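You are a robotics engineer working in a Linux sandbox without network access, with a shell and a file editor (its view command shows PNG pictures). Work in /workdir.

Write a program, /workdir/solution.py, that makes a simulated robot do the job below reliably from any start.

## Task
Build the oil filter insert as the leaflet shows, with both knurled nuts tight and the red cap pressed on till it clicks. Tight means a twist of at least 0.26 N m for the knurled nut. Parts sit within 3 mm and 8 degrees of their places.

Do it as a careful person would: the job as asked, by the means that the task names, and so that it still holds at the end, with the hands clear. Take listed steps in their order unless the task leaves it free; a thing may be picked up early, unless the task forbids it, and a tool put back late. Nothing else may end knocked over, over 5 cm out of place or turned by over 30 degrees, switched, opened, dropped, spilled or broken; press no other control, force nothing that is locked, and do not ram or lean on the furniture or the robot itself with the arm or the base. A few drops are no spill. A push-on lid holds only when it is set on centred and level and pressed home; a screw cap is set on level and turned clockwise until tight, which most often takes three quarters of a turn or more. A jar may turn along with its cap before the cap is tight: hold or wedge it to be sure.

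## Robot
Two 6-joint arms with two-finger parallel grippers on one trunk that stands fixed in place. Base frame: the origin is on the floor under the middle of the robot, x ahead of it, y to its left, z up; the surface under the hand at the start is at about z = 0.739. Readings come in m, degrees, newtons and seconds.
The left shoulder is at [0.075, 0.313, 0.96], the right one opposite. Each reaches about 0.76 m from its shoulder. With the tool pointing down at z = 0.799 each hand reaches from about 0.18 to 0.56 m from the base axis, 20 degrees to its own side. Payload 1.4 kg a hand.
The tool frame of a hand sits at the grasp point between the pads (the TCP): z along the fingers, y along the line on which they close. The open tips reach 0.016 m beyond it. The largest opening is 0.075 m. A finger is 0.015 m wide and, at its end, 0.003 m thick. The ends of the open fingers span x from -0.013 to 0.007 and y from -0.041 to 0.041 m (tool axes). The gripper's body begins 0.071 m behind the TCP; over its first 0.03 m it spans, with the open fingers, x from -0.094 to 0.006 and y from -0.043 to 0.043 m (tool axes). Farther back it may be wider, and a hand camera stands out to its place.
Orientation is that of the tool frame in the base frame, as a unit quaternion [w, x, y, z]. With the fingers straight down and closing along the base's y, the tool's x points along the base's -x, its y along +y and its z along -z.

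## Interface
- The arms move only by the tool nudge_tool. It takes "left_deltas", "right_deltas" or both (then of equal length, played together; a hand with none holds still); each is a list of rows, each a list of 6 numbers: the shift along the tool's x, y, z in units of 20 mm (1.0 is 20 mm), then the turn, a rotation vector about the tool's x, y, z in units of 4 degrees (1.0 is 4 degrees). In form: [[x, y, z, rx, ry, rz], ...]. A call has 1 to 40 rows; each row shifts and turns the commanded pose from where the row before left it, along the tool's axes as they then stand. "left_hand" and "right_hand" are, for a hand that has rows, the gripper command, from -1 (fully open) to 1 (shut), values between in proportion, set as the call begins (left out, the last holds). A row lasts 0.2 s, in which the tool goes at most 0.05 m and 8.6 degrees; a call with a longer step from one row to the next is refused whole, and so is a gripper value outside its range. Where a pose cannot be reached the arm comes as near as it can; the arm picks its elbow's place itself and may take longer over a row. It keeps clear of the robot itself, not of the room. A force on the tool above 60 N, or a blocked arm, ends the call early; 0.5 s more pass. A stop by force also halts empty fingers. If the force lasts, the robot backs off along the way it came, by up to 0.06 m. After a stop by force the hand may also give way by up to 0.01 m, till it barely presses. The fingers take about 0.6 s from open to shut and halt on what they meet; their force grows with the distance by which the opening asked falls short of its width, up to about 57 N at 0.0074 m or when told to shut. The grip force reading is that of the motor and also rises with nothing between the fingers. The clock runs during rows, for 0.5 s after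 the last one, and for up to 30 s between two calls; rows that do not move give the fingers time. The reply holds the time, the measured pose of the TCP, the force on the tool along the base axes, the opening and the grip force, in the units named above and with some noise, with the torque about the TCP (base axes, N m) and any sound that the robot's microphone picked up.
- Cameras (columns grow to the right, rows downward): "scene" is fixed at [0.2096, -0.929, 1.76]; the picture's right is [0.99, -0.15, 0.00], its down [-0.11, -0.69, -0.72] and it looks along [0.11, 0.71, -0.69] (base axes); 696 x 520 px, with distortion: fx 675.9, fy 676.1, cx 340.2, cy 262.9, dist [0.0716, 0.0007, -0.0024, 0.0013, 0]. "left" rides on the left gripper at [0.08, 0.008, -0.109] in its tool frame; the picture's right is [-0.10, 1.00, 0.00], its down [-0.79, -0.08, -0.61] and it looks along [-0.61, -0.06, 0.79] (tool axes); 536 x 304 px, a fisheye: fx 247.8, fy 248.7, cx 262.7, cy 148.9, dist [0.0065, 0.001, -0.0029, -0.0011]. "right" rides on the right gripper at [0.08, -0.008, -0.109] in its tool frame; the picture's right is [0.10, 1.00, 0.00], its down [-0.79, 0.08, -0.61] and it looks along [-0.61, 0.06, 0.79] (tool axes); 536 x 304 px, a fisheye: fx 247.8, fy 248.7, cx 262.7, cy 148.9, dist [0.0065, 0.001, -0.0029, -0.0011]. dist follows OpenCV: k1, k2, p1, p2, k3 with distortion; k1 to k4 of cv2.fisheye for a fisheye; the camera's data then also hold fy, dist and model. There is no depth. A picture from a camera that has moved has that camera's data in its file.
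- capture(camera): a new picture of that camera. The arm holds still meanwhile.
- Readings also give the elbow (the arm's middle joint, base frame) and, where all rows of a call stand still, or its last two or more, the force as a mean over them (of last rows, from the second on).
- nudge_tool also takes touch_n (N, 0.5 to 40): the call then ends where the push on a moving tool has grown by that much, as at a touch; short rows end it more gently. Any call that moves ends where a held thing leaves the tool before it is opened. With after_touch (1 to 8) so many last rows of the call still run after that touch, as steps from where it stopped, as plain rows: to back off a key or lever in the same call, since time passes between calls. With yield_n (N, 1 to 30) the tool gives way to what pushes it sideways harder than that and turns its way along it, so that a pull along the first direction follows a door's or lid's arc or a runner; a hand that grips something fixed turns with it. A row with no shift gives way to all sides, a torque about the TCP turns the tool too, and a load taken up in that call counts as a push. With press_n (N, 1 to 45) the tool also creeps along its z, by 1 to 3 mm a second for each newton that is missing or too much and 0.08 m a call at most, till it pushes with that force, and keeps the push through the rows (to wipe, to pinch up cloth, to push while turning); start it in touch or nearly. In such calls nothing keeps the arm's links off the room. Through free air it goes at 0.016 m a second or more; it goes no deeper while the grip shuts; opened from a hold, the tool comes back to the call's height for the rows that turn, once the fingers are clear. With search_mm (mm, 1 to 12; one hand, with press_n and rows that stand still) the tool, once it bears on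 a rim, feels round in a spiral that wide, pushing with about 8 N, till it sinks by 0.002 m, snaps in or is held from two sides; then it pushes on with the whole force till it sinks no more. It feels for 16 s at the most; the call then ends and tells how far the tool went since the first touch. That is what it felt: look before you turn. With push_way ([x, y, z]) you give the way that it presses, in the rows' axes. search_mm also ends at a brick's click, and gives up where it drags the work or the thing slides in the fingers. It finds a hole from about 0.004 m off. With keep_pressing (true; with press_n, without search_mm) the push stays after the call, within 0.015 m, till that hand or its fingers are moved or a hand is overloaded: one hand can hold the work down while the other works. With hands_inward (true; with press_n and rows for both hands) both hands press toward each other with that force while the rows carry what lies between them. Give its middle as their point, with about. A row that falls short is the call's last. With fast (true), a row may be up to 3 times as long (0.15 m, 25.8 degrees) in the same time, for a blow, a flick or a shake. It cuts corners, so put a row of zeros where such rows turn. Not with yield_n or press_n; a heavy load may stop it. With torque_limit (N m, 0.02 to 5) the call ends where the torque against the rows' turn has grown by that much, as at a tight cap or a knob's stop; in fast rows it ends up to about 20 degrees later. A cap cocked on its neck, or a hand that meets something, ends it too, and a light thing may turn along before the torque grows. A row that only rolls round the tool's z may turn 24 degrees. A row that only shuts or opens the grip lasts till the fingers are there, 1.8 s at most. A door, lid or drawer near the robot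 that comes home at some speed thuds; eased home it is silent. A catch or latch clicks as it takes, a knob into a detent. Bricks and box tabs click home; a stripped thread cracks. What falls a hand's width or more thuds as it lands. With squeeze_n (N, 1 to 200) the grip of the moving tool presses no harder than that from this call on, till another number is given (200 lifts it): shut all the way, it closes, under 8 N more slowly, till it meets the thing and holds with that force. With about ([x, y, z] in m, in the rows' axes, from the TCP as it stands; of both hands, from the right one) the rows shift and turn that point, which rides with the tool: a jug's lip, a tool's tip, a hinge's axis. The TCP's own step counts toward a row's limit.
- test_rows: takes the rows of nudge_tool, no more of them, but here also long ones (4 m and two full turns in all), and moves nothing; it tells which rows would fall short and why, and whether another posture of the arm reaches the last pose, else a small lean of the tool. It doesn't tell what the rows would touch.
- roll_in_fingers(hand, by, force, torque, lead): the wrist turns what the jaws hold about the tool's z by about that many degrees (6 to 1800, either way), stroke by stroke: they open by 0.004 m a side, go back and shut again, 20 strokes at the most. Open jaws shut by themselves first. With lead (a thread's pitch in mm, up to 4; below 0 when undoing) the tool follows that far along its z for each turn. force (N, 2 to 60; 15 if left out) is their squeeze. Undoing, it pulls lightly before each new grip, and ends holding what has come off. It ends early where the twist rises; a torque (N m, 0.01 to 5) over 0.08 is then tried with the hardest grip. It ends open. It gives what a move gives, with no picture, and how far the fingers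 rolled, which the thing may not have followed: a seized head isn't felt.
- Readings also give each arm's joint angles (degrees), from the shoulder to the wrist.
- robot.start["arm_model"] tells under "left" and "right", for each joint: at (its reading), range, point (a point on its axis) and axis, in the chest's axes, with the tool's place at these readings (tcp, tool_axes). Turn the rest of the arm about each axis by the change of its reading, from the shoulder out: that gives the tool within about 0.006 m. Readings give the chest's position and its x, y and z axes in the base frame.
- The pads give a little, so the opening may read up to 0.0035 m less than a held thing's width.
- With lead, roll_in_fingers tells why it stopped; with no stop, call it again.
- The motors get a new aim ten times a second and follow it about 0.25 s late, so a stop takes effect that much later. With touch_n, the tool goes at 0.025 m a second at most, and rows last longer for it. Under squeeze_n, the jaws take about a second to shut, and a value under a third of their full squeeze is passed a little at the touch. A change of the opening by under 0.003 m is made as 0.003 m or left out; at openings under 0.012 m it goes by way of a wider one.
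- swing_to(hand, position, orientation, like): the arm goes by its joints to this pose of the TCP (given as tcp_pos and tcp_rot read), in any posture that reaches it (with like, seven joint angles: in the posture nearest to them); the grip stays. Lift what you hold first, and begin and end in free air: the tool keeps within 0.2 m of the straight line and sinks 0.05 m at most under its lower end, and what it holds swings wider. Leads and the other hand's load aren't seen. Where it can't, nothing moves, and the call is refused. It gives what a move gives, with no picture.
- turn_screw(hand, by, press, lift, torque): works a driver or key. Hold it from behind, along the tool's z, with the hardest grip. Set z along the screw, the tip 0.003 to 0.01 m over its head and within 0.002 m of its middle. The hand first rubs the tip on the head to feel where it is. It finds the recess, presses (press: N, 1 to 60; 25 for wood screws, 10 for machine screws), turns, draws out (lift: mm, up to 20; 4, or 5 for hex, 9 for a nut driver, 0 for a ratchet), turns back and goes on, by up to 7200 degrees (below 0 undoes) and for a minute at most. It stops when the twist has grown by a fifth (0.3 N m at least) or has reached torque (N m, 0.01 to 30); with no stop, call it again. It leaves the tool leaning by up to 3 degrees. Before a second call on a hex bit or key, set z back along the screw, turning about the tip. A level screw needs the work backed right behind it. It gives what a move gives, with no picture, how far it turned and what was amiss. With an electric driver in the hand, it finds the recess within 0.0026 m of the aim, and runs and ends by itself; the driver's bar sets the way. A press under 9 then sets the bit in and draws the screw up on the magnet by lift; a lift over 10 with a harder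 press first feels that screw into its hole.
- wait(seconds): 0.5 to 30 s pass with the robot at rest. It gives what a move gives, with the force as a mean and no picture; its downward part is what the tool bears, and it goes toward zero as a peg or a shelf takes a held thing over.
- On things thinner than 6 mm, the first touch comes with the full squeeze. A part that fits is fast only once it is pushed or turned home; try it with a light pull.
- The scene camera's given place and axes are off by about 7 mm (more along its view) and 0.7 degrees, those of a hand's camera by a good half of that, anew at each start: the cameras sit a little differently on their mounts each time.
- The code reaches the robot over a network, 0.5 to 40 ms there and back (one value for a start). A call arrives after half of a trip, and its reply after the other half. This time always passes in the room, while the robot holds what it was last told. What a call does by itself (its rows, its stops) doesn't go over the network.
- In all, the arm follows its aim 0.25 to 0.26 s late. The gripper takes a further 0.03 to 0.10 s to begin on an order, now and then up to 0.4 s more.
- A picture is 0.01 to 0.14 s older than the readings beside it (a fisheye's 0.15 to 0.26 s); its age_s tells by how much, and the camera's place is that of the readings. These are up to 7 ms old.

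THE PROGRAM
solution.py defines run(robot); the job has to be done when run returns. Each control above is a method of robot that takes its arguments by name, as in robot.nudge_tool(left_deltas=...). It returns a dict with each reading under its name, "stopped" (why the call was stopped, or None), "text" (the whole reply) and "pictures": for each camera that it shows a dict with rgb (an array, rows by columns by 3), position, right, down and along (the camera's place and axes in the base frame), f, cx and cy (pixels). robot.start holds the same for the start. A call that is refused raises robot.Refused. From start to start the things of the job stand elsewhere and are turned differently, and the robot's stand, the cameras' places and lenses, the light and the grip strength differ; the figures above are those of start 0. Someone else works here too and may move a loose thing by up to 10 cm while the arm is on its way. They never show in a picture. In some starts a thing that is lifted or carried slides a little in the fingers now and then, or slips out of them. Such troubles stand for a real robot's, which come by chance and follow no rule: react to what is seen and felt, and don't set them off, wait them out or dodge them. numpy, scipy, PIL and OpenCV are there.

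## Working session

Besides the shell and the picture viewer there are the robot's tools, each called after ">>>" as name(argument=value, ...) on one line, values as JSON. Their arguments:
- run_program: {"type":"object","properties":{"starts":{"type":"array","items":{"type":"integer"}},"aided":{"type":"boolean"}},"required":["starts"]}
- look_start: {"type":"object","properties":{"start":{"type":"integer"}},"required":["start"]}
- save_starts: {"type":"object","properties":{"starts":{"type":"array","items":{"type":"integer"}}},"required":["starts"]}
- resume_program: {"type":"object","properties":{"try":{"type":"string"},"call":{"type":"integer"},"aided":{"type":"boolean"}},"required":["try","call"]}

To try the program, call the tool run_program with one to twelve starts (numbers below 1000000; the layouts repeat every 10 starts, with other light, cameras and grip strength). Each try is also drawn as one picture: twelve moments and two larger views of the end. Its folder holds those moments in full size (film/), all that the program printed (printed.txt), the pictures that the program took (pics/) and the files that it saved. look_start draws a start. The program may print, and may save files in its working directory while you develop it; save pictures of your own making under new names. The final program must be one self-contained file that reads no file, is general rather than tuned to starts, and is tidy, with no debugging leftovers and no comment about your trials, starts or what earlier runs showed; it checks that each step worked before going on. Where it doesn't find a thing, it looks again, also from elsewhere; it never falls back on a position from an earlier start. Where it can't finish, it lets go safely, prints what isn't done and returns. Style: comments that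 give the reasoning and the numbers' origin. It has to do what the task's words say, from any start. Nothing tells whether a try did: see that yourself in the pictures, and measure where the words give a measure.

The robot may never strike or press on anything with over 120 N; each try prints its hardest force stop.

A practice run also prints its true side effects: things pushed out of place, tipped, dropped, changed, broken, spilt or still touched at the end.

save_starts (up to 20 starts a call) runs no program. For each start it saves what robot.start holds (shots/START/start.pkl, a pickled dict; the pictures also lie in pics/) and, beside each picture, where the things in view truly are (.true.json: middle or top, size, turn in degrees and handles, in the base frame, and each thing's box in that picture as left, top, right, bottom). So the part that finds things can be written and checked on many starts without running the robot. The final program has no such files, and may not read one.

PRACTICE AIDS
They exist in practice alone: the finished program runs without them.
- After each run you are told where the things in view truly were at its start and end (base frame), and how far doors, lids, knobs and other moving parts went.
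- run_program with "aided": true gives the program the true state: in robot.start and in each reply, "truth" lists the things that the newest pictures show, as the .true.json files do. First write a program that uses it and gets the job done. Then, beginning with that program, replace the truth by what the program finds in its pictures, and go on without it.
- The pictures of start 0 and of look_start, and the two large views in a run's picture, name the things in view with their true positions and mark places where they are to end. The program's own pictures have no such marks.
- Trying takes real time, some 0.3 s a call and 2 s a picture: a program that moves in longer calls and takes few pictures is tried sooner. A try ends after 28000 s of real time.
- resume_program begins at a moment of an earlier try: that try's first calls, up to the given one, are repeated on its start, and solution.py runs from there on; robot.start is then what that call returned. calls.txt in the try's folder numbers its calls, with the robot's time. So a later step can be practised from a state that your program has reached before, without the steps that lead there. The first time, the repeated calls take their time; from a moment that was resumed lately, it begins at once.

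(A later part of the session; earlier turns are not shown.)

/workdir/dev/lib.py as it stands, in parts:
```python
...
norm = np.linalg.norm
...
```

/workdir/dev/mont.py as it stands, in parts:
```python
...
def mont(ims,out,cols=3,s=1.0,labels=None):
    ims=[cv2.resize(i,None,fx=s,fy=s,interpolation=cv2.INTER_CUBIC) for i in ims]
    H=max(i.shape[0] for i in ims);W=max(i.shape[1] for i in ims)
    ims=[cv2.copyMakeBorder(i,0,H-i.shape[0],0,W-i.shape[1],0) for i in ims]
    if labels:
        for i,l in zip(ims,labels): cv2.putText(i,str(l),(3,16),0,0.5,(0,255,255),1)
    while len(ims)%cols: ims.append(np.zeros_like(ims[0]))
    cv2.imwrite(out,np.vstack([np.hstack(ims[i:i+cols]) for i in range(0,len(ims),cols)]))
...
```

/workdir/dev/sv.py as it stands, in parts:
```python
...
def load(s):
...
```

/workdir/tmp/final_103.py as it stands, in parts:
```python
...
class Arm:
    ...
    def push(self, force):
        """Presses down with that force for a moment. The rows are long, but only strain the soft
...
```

```bash
cd /workdir
ls runs/103_start115; ls runs/103_start115/pics | grep png | wc -l; grep -n -i -E "heard|thud|snap|stopped" runs/103_start115/calls.txt | cut -c1-200 | head -30; sed -n '120,126p' runs/103_start115/calls.txt | cut -c1-300; sed -n 94,410p src/h_bench.py
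```

```text
calls.txt
film
film.png
pics
printed.txt
solution.py
287
120 289.4 s wait
121 289.4 s capture
122 296.9 s nudge_tool
123 297.9 s wait
124 297.9 s capture
125 299.9 s nudge_tool
126 301.3 s nudge_tool
    def in_sight(self, arm, q, points, border=12):
        """Which points the hand's camera would have in its picture at each posture, and from how far."""
        lens = View(arm.first_picture, np.eye(4), hand_blockers(arm.width, arm.model.mount))
        seen = apply(inv(arm.model.camera(q)), points)
        sight = lens.framed(lens.pixels(seen), border)
        sight[sight] = lens.sees(seen[sight])
        return sight, norm(seen, axis=-1)

    def columns(self, without=()):
        """All that can hide something from a camera."""
        held = [Thing(arm.held.shape, arm.carried) for arm in self.arms if arm.held and arm.held not in without]
        return np.vstack([t.shape.columns(shifted(t.T, -2 * MM * EZ), MM) for t in self.standing(without) + held])

    def sight_base(self, arm, view):
        """Improves the arm's model, and with it the view's pose, where the view shows the base."""
        prior, columns = arm.model.base_belief(arm.q), self.columns()
        doubt = np.sqrt(np.diag(np.linalg.inv(prior)))[:3].max()
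        start = coarse_base(view, min(3 * doubt + 6 * MM, 0.18)) if doubt > 2 * MM else np.eye(4)
        fit = Fit([view], lambda v, T: BASE.outline(v, T, carry_columns(T, columns)), np.eye(4), prior, start,
                  (7, 5, 3, 2, 1.5, 1.5) if doubt > 2 * MM else (3, 2, 1.5, 1.5))
        if fit.count < 60 or fit.support < 0.6:
            return False
        arm.model.add_base(arm.q, view.T, fit)
        view.T = arm.model.camera(arm.q)
        return True

    def sight_fingers(self, arm, views):
        """The fingers in the hand's own pictures tell how its camera sits."""
        own = [View(view.picture, arm.model.mount) for view in views]
        outline = lambda view, T: carried(T, finger_outline(arm.width))
        side = np.arange(-12, 13) * MM
        start, _ = best_pose(own[:3], outline, np.eye(4), pose(grid(side, side, side[::2])))
        fit = Fit(own, outline, np.eye(4), belief(6 * MM, 0.6 * DEG), start)
        if fit.support < 0.5:
            raise Trouble(f"the {arm.name} camera does not show the fingers")
        arm.model.add_fingers(arm.model.mount, fit)

    def calibrate(self, arm, wanted=9):
        """Looks at the base from the postures that tell the most about the arm."""
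        views = []
        for _ in range(3 * wanted):
            # Until the base has been seen, its place is in doubt by a hand's width.
            rim = ring(80 * MM, 8, DISC_TOP) * (1 if views else [1.6, 2, 1])
            q = self.outlooks(arm, [-0.3, -0.35, 0.23], [0.06, 0.35, 0.36], 20000)
            eye = arm.model.camera(q)[:, :3, 3] - DISC_TOP * EZ
            q = q[(norm(eye, axis=1) < 0.43) & (eye[:, 2] > 0.58 * norm(eye, axis=1))]
            q = self.roomy(arm, q[np.argsort(-self.in_sight(arm, q, rim)[0].sum(1))[:80]])
            q = q[:50 if views else 1]
            gain = [arm.model.news(posture) - stride(posture, arm.q) for posture in q]
            self.go(arm, q[np.argmax(gain)])
            view = arm.look()
            if self.sight_base(arm, view):
                views.append((arm.q, view))
            if len(views) == wanted:
                break
        else:
            raise Trouble(f"the {arm.name} camera does not find the base")
        self.sight_fingers(arm, [view for _, view in views])
        for q, view in views:
            view.T = arm.model.camera(q)
            self.views.append(view)

    def survey(self, arm, spots, times=2, most=8):
        """Takes pictures until each of the spots has been seen that many times from near by."""
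        seen = np.zeros(len(spots))
        for view in self.views:
            seen += view.sees(spots, self.columns()) & (norm(spots - view.eye, axis=1) < 0.45)
        low, high = spots[:, 1].min() - 0.1, spots[:, 1].max() + 0.1
        q = self.roomy(arm, self.outlooks(arm, [-0.32, low, 0.23], [0.08, high, 0.34]))
        sight, far = self.in_sight(arm, q, spots)
        sight &= (far < 0.45) & (arm.model.camera(q)[:, 2:3, 3] - spots[:, 2] > 0.55 * far)
        eyes = arm.model.camera(q)[:, :3, 3]
        for _ in range(most):
            gain = sight @ np.maximum(times - seen, 0) ** 2
            if gain.max() < 0.02 * len(spots):
                break
            best = np.argmax(gain * (1 - 0.3 * stride(q, arm.q)))
            self.go(arm, q[best])
            view = arm.look()
            self.sight_base(arm, view)
            self.views.append(view)
            seen += sight[best] & view.sees(spots, self.columns())
            sight[norm(eyes - eyes[best], axis=1) < 60 * MM] = False

    def locate(self, thing, views, shifts, spread):
        """Fits a thing that is where it was noted, or at one of the shifts, give or take spread."""
        shape, columns = thing.shape, self.columns([thing])
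        outline = lambda view, T: shape.outline(view, T, columns)
        views = clearest(views, outline, thing)
        starts = best_pose(views, outline, thing.T, shifted(thing.T, shifts))[0], thing.T
        prior = belief(spread, [2e-3, 2e-3, 5 * DEG if shape.period or abs(thing.T[2, 2]) < 0.9 else 1e-4])
        there, here = (Fit(views, outline, start, prior, windows=(3, 2, 1.5, 1.5)) for start in starts)
        return here if here.support > there.support + 0.03 else there

    def lacking(self, shape):
        return KIT[shape] - sum(thing.shape is shape for thing in self.things)

    def find(self, shape, zone=WORK_AREA):
        """Adds to the things those lacking of this shape that stand upright in the zone."""
        columns = self.columns()
        face = shape.edges[abs(shape.edges[:, 2] - shape.face) < MM]
        yaws = np.arange(0, shape.period + 1e-6, 2 * MM / norm(face[:, :2], axis=1).max())
        on_bench = belief([3 * MM, 3 * MM, 0.3 * MM], [1e-4, 1e-4, 3 * DEG if shape.period else 1e-4])
        chart, fits = Chart(self.views, *zone, shape.face, columns), []
        spots, hue = shape.paint or (face[:, :3], np.zeros(3))
        score = lambda T: chart.edges_met(carried(T, face)) + chart.painted(apply(T, spots), hue)
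        for T in chart.peaks(score, yaws, KIT[shape] + 5, max(shape.radius / 2, 8 * MM)):
            near = [view for view in self.views if norm(view.eye - T[:3, 3]) < 0.5]
            fit = Fit(near, lambda v, T: shape.outline(v, T, columns), T, on_bench, windows=(3, 2, 1.5))
            if fit.support > SEEN and shape.tint(near, fit.T, columns) > TINTED:
                fits.append(fit)
        for fit in sorted(fits, key=lambda fit: -fit.support):
            if self.lacking(shape) > 0 and self.elbow_room(Thing(shape, fit.T)) > -6 * MM:
                note('found ' + shape.name[:4], np.r_[fit.T[:3, 3], 0, 0, 0], int(fit.support * 100))
                self.things.append(Thing(shape, fit.T))

    def guesses(self, shape, views, low, high, earlier=()):
        """Where the edges that no known thing accounts for suggest a part of this shape: pairs of
        a support and a thing, the likeliest first."""
        for view in views:
            edges = np.vstack([t.shape.outline(view, t.T, self.columns([t])) for t in self.standing()])
            dashes = view.pixels(edges[:, None, :3] + edges[:, None, 3:6] * [[-2.5 * MM], [2.5 * MM]])
            view.novel = cv2.polylines(np.ones(view.size[::-1], np.uint8), np.int32(dashes.round()), False, 0, 2)
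        posts = np.vstack([t.shape.posts(t.T) for t in self.standing()])
        search = Search(views, low, high, posts, self.fences, self.columns())
        weighed = [self.weigh(Thing(shape, T), views, propped) for rest in shape.rests for propped in (0, 1)
                   for T in search.poses(shape, rest, propped, self.rng)]
        weighed += [self.weigh(guess, views, 1) for guess in earlier]
        return [guess[1:] for guess in sorted(weighed, key=lambda guess: -guess[0])]

    def weigh(self, guess, views, propped):
        """Fits a guess to the views. Returns how far it stands out from chance, its support and the thing."""
        shape, columns = guess.shape, self.columns()

        def outline(view, T):
            edges = shape.outline(view, T, columns)
            return edges[sample(view.novel, view.pixels(edges[:, :3])) > 0]

        views, T = clearest(views, outline, guess), guess.T
        prior = belief(2 * MM, [(2 + 6 * propped) * DEG] * 2 + [2 * DEG if shape.period else 1e-4], T[:3, :3])
        # The rim, by which it was guessed, tells little about a slide along the axis or a spin round it.
        slides, spins = np.outer(np.arange(-8, 8.1, 0.5) * MM, EZ), turn(2, np.arange(0, shape.period + 1e-6, DEG))
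        changes = np.vstack([pose(slides), pose(R=spins)])
        for windows in ((6, 3), (3, 2)):
            T = Fit(views, outline, best_pose(views, outline, T, T @ changes)[0], prior, windows=windows).T
            T = right_way_round(views, T) if shape is CAP else T
        # Each view is a pixel or so off in its own way.
        fits = [Fit([view], outline, T, 16 * prior, windows=(2, 1.5)) for view in views]
        count = sum(fit.count for fit in fits) + 5
        support = sum(fit.support * fit.count for fit in fits) / count * (shape.tint(views, T, columns) > TINTED)
        # Chance edges support a third of an outline, and more where a prop leaves the pose freer.
        return (support - 0.33 - 0.1 * propped) * np.sqrt(count), support, Thing(shape, T)

    def seek(self, shape):
        """Examines the three spots where a fallen part most likely is; tells if it was found."""
        # On the base a part can come to rest in the most ways, so that gets a search of its own.
        tried, on_base = [], [guess for _, guess in self.guesses(shape, self.views, (-0.1, -0.1), (0.1, 0.1))[:3]]
        for _, guess in self.guesses(shape, self.views, *WORK_AREA, on_base):
            if len(tried) < 3 and all(norm(guess.middle - middle) > 30 * MM for middle in tried):
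                if self.examine(guess):
                    return True
                tried.append(guess.middle)
        return False

    def examine(self, guess):
        """Looks closely for a part about where it is guessed to be, and adds it to the things if it is there."""
        self.things = self.standing([guess]) + [guess]
        views, reach = self.close_views(guess), guess.shape.height / 4 + 15 * MM
        self.things.remove(guess)
        support, thing = self.guesses(guess.shape, views, *guess.middle[:2] + [[-reach], [reach]], [guess])[0]
        note('sought ' + thing.shape.name[:4], np.r_[thing.middle, 0, 0, 0], round(lean_of(thing.T) / DEG), int(support * 100), '')
        if support > SEEN:
            self.things.append(Thing(thing.shape, thing.T, self.depth_of(thing)))
        return support > SEEN

    def depth_of(self, thing):
        """How far a thing has to rise to be clear of those among which it has fallen."""
        rises = np.arange(0, 0.16, 0.01)
        return rises[np.argmax([self.elbow_room(Thing(thing.shape, shifted(thing.T, (rise + FREE) * EZ))) > 5 * MM
                                for rise in rises])]

    def close_views(self, thing, count=3):
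        """Pictures of a thing from near by and from several sides."""
        arm, columns = self.arms[int(thing.middle[1] < 0)], self.columns([thing])
        self.stand_aside(self.other(arm))
        marks = apply(thing.T, np.outer([0, 0.5, 1], thing.shape.height * EZ))
        low = [*thing.middle[:2] - [0.22, 0.15], marks[:, 2].max() + 0.07]
        q = self.outlooks(arm, low, np.add(low, [0.3, 0.3, 0.12]), 20000)
        sight, far = self.in_sight(arm, q, marks, 30)
        eyes, views = arm.model.camera(q)[:, :3, 3], []
        free = [~pierces(0 * eyes + mark, eyes - mark, columns).any(1) for mark in marks]
        merit = (sight & np.transpose(free)).sum(1) - 10 * far.mean(1)
        best = np.argsort(-merit)[:600]
        q, eyes, merit = q[best], eyes[best], merit[best] - 10 * (self.space(arm).clearance(q[best], OPEN) < 20 * MM)
        for _ in range(count):
            self.go(arm, q[merit.argmax()])
            views.append(arm.look())
            self.sight_base(arm, views[-1])
            merit = merit - 1.5 * np.exp(-(norm(eyes - views[-1].eye, axis=1) / 0.1) ** 2)
        return views

    def elbow_room(self, thing):
        """The least gap between a thing and all others."""
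        posts = np.vstack([self.fences] + [t.shape.posts(t.T) for t in self.standing([thing])])
        balls = thing.shape.balls
        return post_gaps(apply(thing.T[None], balls[:, :3]), balls[:, 3], posts).min()

    def check_seats(self, step):
        """Notes which seats are filled, up to those of the step's shape. What is under a part that
        is there cannot have left; a part that sits too high counts as a loose one."""
        noted, there = self.things, []
        self.things = self.fixed + [seat for seat in self.seats if seat in noted or seat.shape is step]
        for seat in self.things[:len(self.fixed) - 1:-1]:
            if any(norm((other.place - seat.place)[:2]) < other.shape.radius for other in there):
                there.append(seat)
                continue
            fit = self.locate(seat, self.views, np.outer(np.arange(-10 * MM, seat.depth + 3 * MM, MM), EZ), MM)
            note('seat ' + seat.shape.name[:4], offset(fit.T, seat.T), int(fit.support * 100))
            # The edges of its neighbours can pass for a part, so one that was not put there has to show more.
            shows, high = fit.support > SEEN + 0.1 * (seat not in noted), fit.T[2, 3] - seat.place[2]
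            if shows and seat.shape is CAP:
                self.raise_top(high)
            if shows and fit.T[2, 3] - seat.place[2] < 4 * MM:
                there.append(seat)
                continue
            self.things.remove(seat)
            if shows:
                self.things.append(Thing(seat.shape, fit.T, seat.depth - high))

    def raise_top(self, rise):
        """The seats of gear and cap ride on the shaft, which may leap and stick in the plate."""
        for seat in self.seats[-2:]:
            seat.T = shifted(seat.T, rise * EZ)

    def sight_square(self, view):
        """Sees how the loose shaft is turned, and whether it sticks 9 mm high, for the gear's seat."""
        plate, gear = (next(seat for seat in self.seats if seat.shape is shape) for shape in (PLATE, GEAR))
        hub = point(self.locate(plate, [view], level_shifts(3 * MM), NEAR).T, PLATE.height * EZ)
        held = self.columns(self.standing())

        def outline(view, T):
            edges, pin = carried(T, SQUARE), np.r_[point(T, 15 * MM * EZ), EZ, 9.5 * MM, 2.5 * MM]
            facing = ((view.eye - edges[:, :3]) * edges[:, 6:9]).sum(1) > 0
            return edges[facing & view.sees(edges[:, :3], np.vstack([held, pin]))]

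        prior = belief([0.4 * MM, 0.4 * MM, 0.2 * MM], [1e-4, 1e-4, 3 * DEG])
        starts = [upright(hub + rise * MM * EZ, yaw_of(gear.T) + yaw * DEG)
                  for rise, yaw in grid([0.5, 9.5], np.arange(-42, 43, 6))]
        fit = max((Fit([view], outline, T, prior, windows=(2, 1.5)) for T in starts), key=lambda fit: fit.support)
        note('square', offset(fit.T, gear.T), round(offset(fit.T, gear.T)[5] / DEG), int(fit.support * 100))
        self.raise_top(fit.T[2, 3] - gear.place[2])
        gear.T = fit.T

    def check_slots(self):
        self.slots = [Thing(shape, rack.T @ pose(np.array(place) * MM), depth * MM)
                      for rack in self.things for shape, place, depth in STOWAGE.get(rack.shape, ())]
        likely = [slot for slot in self.slots if self.lacking(slot.shape) > 0]
        self.things += likely
        for slot in likely:
            fit = self.locate(slot, self.views, level_shifts(2 * MM), MM)
            note('slot ' + slot.shape.name[:4], offset(fit.T, slot.T), int(fit.support * 100))
            if fit.support < SEEN:
                self.things.remove(slot)

    def find_leaflet(self):
        """The white leaflet is about 0.42 x 0.3 m and leans back; a flight of steps covers it."""
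        foot, columns = line_edge(-0.21 * EY, 0.21 * EY, -EX), self.columns()
        chart = Chart(self.views, (0.04, -0.45), (0.3, 0.45), 0, columns)
        T = chart.peaks(lambda T: chart.edges_met(carried(T, foot)), np.arange(-25, 25, 0.4) * DEG, 1, 0.05)[0]
        shift, lean = grid(np.arange(150, 280) * MM, np.arange(15, 45, 0.5) * DEG).T
        sides = []
        for out in (EY, -EY):
            edge = line_edge(0 * EZ, 0.12 * EZ, out, -1)
            outline = lambda view, T: carried(T, edge)[view.sees(apply(T, edge[:, :3]), columns)]
            sides.append(best_pose(self.views, outline, T @ pose(0.21 * out, turn(1, 30 * DEG)),
                                   T @ pose(np.outer(shift, out), turn(1, lean)))[0])
        sheet, half = np.mean(sides, 0), norm(offset(*sides)[:3]) / 2
        note('leaflet', offset(T, T), *lean_of(np.array(sides)) / DEG, half * 2e3)
        steps = [post(point(sheet, z * EZ) + 0.2 * T[:3, 0], 0, (z + 0.035) * sheet[2, 2], (0.2, half), yaw_of(T))
                 for z in np.arange(10) * 0.035]
        # Left and right of the work area lie the things of other jobs, the taller ones toward the back.
        (_, right), (_, left) = WORK_AREA
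        self.fences = np.vstack(steps + [post((x, y), 0, top, (0.25, 0.3))
                                         for y in (right - 0.28, left + 0.31) for x, top in ((0, 0.04), (0.31, 0.15))])

    def take_stock(self, step):
        """Notes anew all that the views show: on the base, in the racks and loose on the bench."""
        self.check_seats(step)
        if step is None:
            self.find_leaflet()
        self.find(RACK)
        self.find(HOLDER)
        self.check_slots()
        for shape in (PLATE, GEAR, BUSH, NUT, CAP):
            if self.lacking(shape) > 0:
                self.find(shape)

    def look_around(self, step=None):
        """Looks over the whole work area, and again from elsewhere while something is lacking."""
        for times in (2, 4):
            for arm in self.arms:
                self.stand_aside(self.other(arm))
                self.survey(arm, grid(np.arange(-0.24, 0.17, 0.04), np.arange(0, 0.5, 0.04) * arm.side, [0.015]), times)
            known = np.array([thing.place for thing in self.things])
            self.take_stock(step)
            # From afar, a small part that has tumbled onto another face can pass for upright.
            for thing in self.standing(self.seats) if step else ():
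                if len(thing.shape.rests) > 2 and norm(known - thing.place, axis=1).min() > 4 * MM:
                    self.examine(thing)
            for shape in WEIGHTS:
                while self.lacking(shape) > 0 and self.seek(shape):
                    print(f"Found a stray {shape.name}.")
            if max(map(self.lacking, KIT)) <= 0:
                break
        self.views = []

    def stand_aside(self, arm):
```

View /workdir/runs/103_start115/film.png

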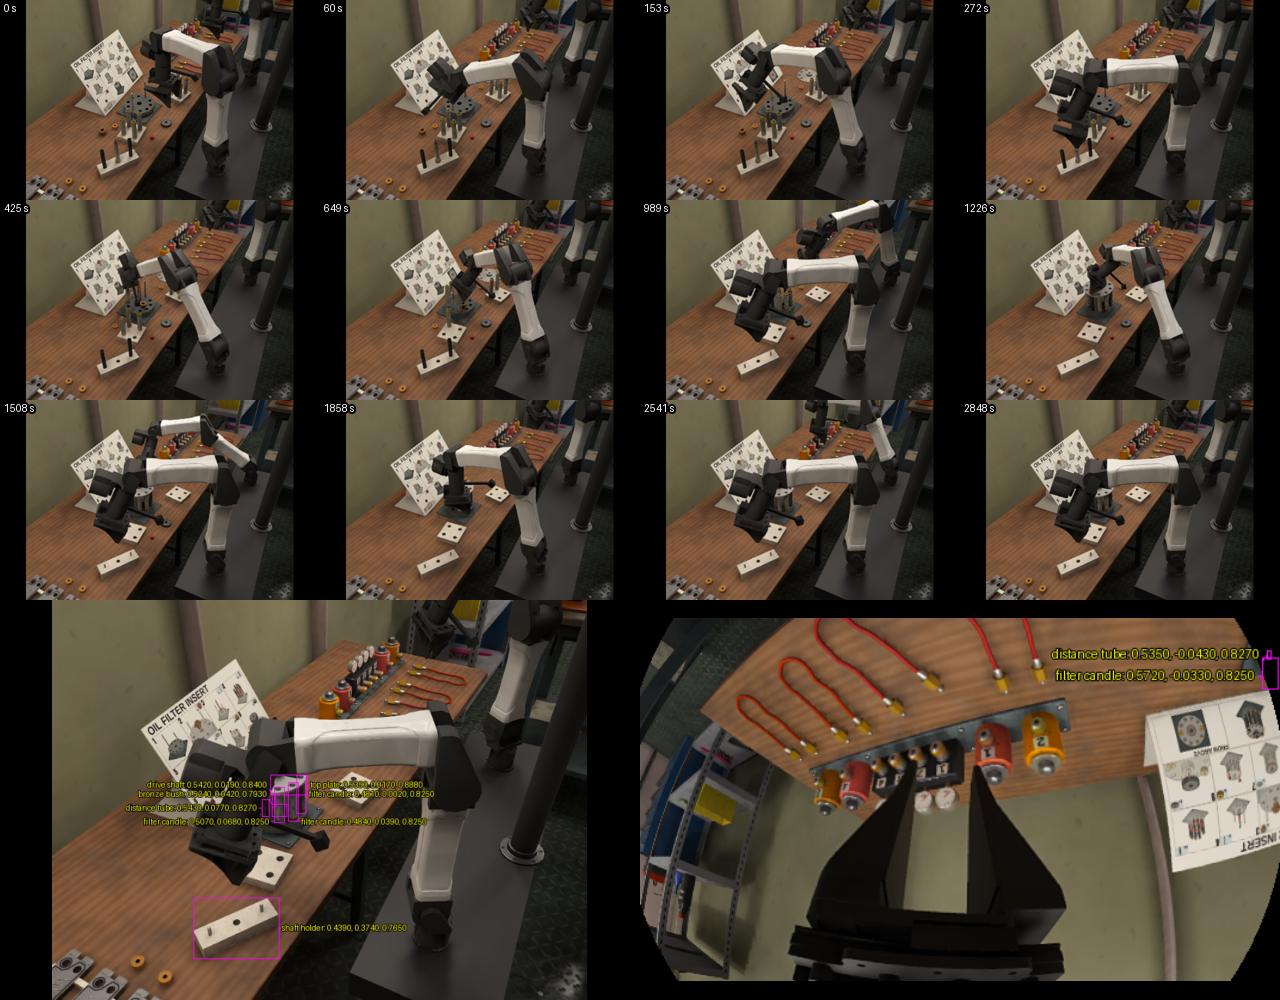

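```bash
cd /workdir/dev && cat mont.py; cat > t125.py <<'E'
"""crops round a base-frame point in the saved pictures: t125.py RUN x y z lo hi [span mm]"""
import sys,glob,json,cv2,numpy as np
from mont import mont
run=sys.argv[1];P=np.array(sys.argv[2:5],float);lo,hi=map(int,sys.argv[5:7]);span=float(sys.argv[7]) if sys.argv[7:] else 120;ims=[];L=[]
for f in sorted(glob.glob('../runs/%s/pics/*.png'%run),key=lambda f:int(f.split('/')[-1].split('_')[0])):
    n=int(f.split('/')[-1].split('_')[0])
    if not lo<=n<=hi or 'scene' in f: continue
    c=json.load(open(f[:-3]+'json'));d=np.array([c['right'],c['down'],c['along']])@(P-c['position']);far=np.linalg.norm(d)
    th=np.arccos(d[2]/far);u=np.array([c['cx'],c['cy']])+c['f']*th*d[:2]/np.linalg.norm(d[:2])
    if far<.45 and 10<u[0]<526 and 5<u[1]<295:
        k=160/(span/1e3/far*c['f']);M=np.array([[k,0,80-k*u[0]],[0,k,80-k*u[1]]])
        ims.append(cv2.warpAffine(((cv2.imread(f)/255.)**.7*255).astype(np.uint8),M,(160,160),flags=cv2.INTER_CUBIC));L.append(str(n)+f.split('_')[-1][0])
print(len(ims));mont(ims[:60],'../tmp/m.png',10,labels=L[:60])
E
python t125.py 103_start115 0.539 0.017 0.785 400 900
```

```text
import sys,cv2,numpy as np
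def mont(ims,out,cols=3,s=1.0,labels=None):
    ims=[cv2.resize(i,None,fx=s,fy=s,interpolation=cv2.INTER_CUBIC) for i in ims]
    H=max(i.shape[0] for i in ims);W=max(i.shape[1] for i in ims)
    ims=[cv2.copyMakeBorder(i,0,H-i.shape[0],0,W-i.shape[1],0) for i in ims]
    if labels:
        for i,l in zip(ims,labels): cv2.putText(i,str(l),(3,16),0,0.5,(0,255,255),1)
    while len(ims)%cols: ims.append(np.zeros_like(ims[0]))
    cv2.imwrite(out,np.vstack([np.hstack(ims[i:i+cols]) for i in range(0,len(ims),cols)]))
if __name__=='__main__':
    out,cols,s=sys.argv[1],int(sys.argv[2]),float(sys.argv[3]);f=sys.argv[4:]
    mont([cv2.imread(x) for x in f],out,cols,s,[x.split('/')[-1][:-4] for x in f])
36
```

View /workdir/tmp/m.png

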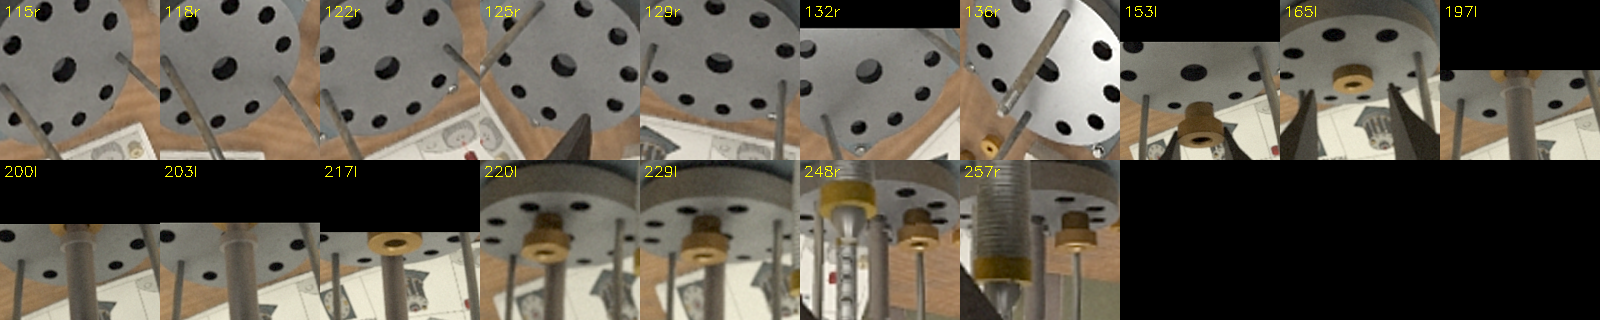

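```bash
cd /workdir/dev && python t125.py 103_start115 0.539 0.017 0.80 108 260 140; sed -n '108,190p' ../runs/103_start115/calls.txt | awk '{printf "%s:%s:%s ",$1,$2,substr($4,1,1)}'
```

```text
17
108:236.4:w 109:236.4:c 110:272.2:n 111:277.2:n 112:278.2:w 113:278.2:c 114:280.4:n 115:281.8:n 116:283.1:n 117:285.1:n 118:286.6:n 119:288.4:n 120:289.4:w 121:289.4:c 122:296.9:n 123:297.9:w 124:297.9:c 125:299.9:n 126:301.3:n 127:302.6:n 128:304.0:n 129:305.5:n 130:307.1:n 131:308.4:n 132:309.9:n 133:312.9:n 134:313.9:w 135:314.0:c 136:321.2:n 137:322.2:w 138:322.3:c 139:325.5:n 140:327.0:n 141:328.3:n 142:330.3:n 143:332.0:n 144:335.2:n 145:336.2:w 146:336.2:c 147:343.4:n 148:344.4:w 149:344.4:c 150:346.2:n 151:347.6:n 152:348.9:n 153:350.3:n 154:351.8:n 155:353.4:n 156:354.9:n 157:356.5:n 158:358.0:n 159:359.6:n 160:360.6:w 161:360.6:c 162:362.1:n 163:363.1:w 164:363.1:c 165:364.6:n 166:365.6:w 167:365.6:c 168:367.1:n 169:368.1:w 170:368.1:c 171:371.5:n 172:372.5:w 173:372.5:c 174:374.3:n 175:375.7:n 176:377.0:n 177:378.4:n 178:379.9:n 179:381.5:n 180:383.0:n 181:385.4:n 182:386.4:w 183:386.4:c 184:393.2:n 185:394.2:w 186:394.2:c 187:396.2:n 188:397.8:n 189:399.1:n 190:401.1:n 
```

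View /workdir/tmp/m.png

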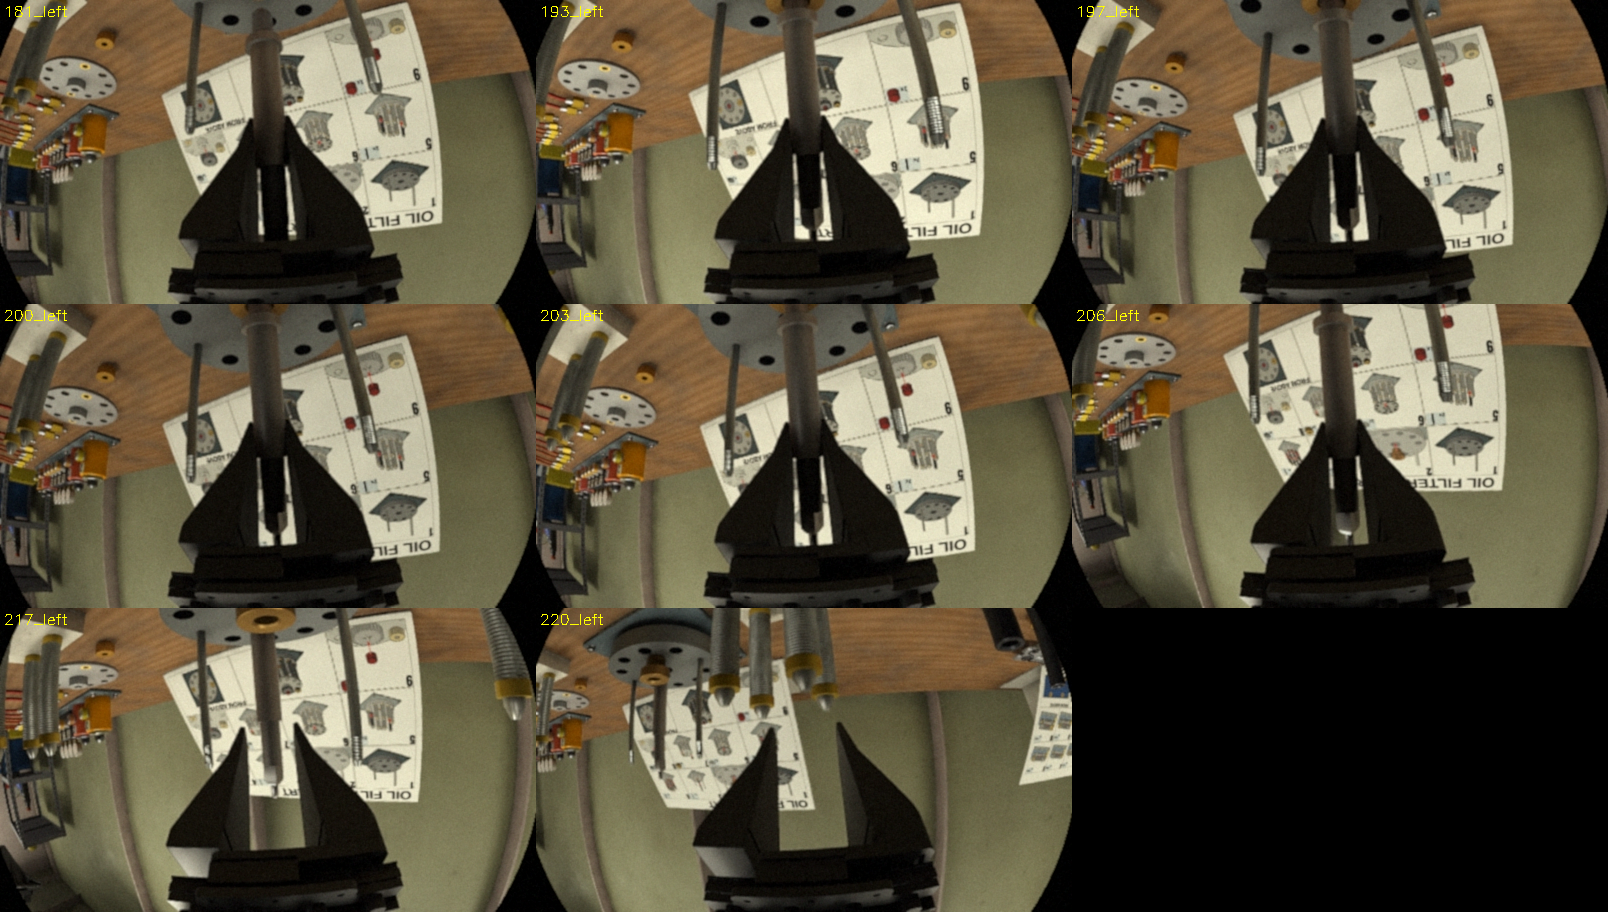

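```bash
cd /workdir/dev; P=../runs/103_start115/pics; ls $P | grep png | awk -F_ '$1>=165 && $1<=221' | tr '\n' ' '; python mont.py ../tmp/m.png 3 1.0 $(ls $P/*.png | awk -F/ '{split($NF,a,"_"); if (a[1]+0>=178 && a[1]+0<=220) print}')
```

```text
165_left.png 169_left.png 177_left.png 181_left.png 193_left.png 197_left.png 200_left.png 203_left.png 206_left.png 217_left.png 220_left.png 
```

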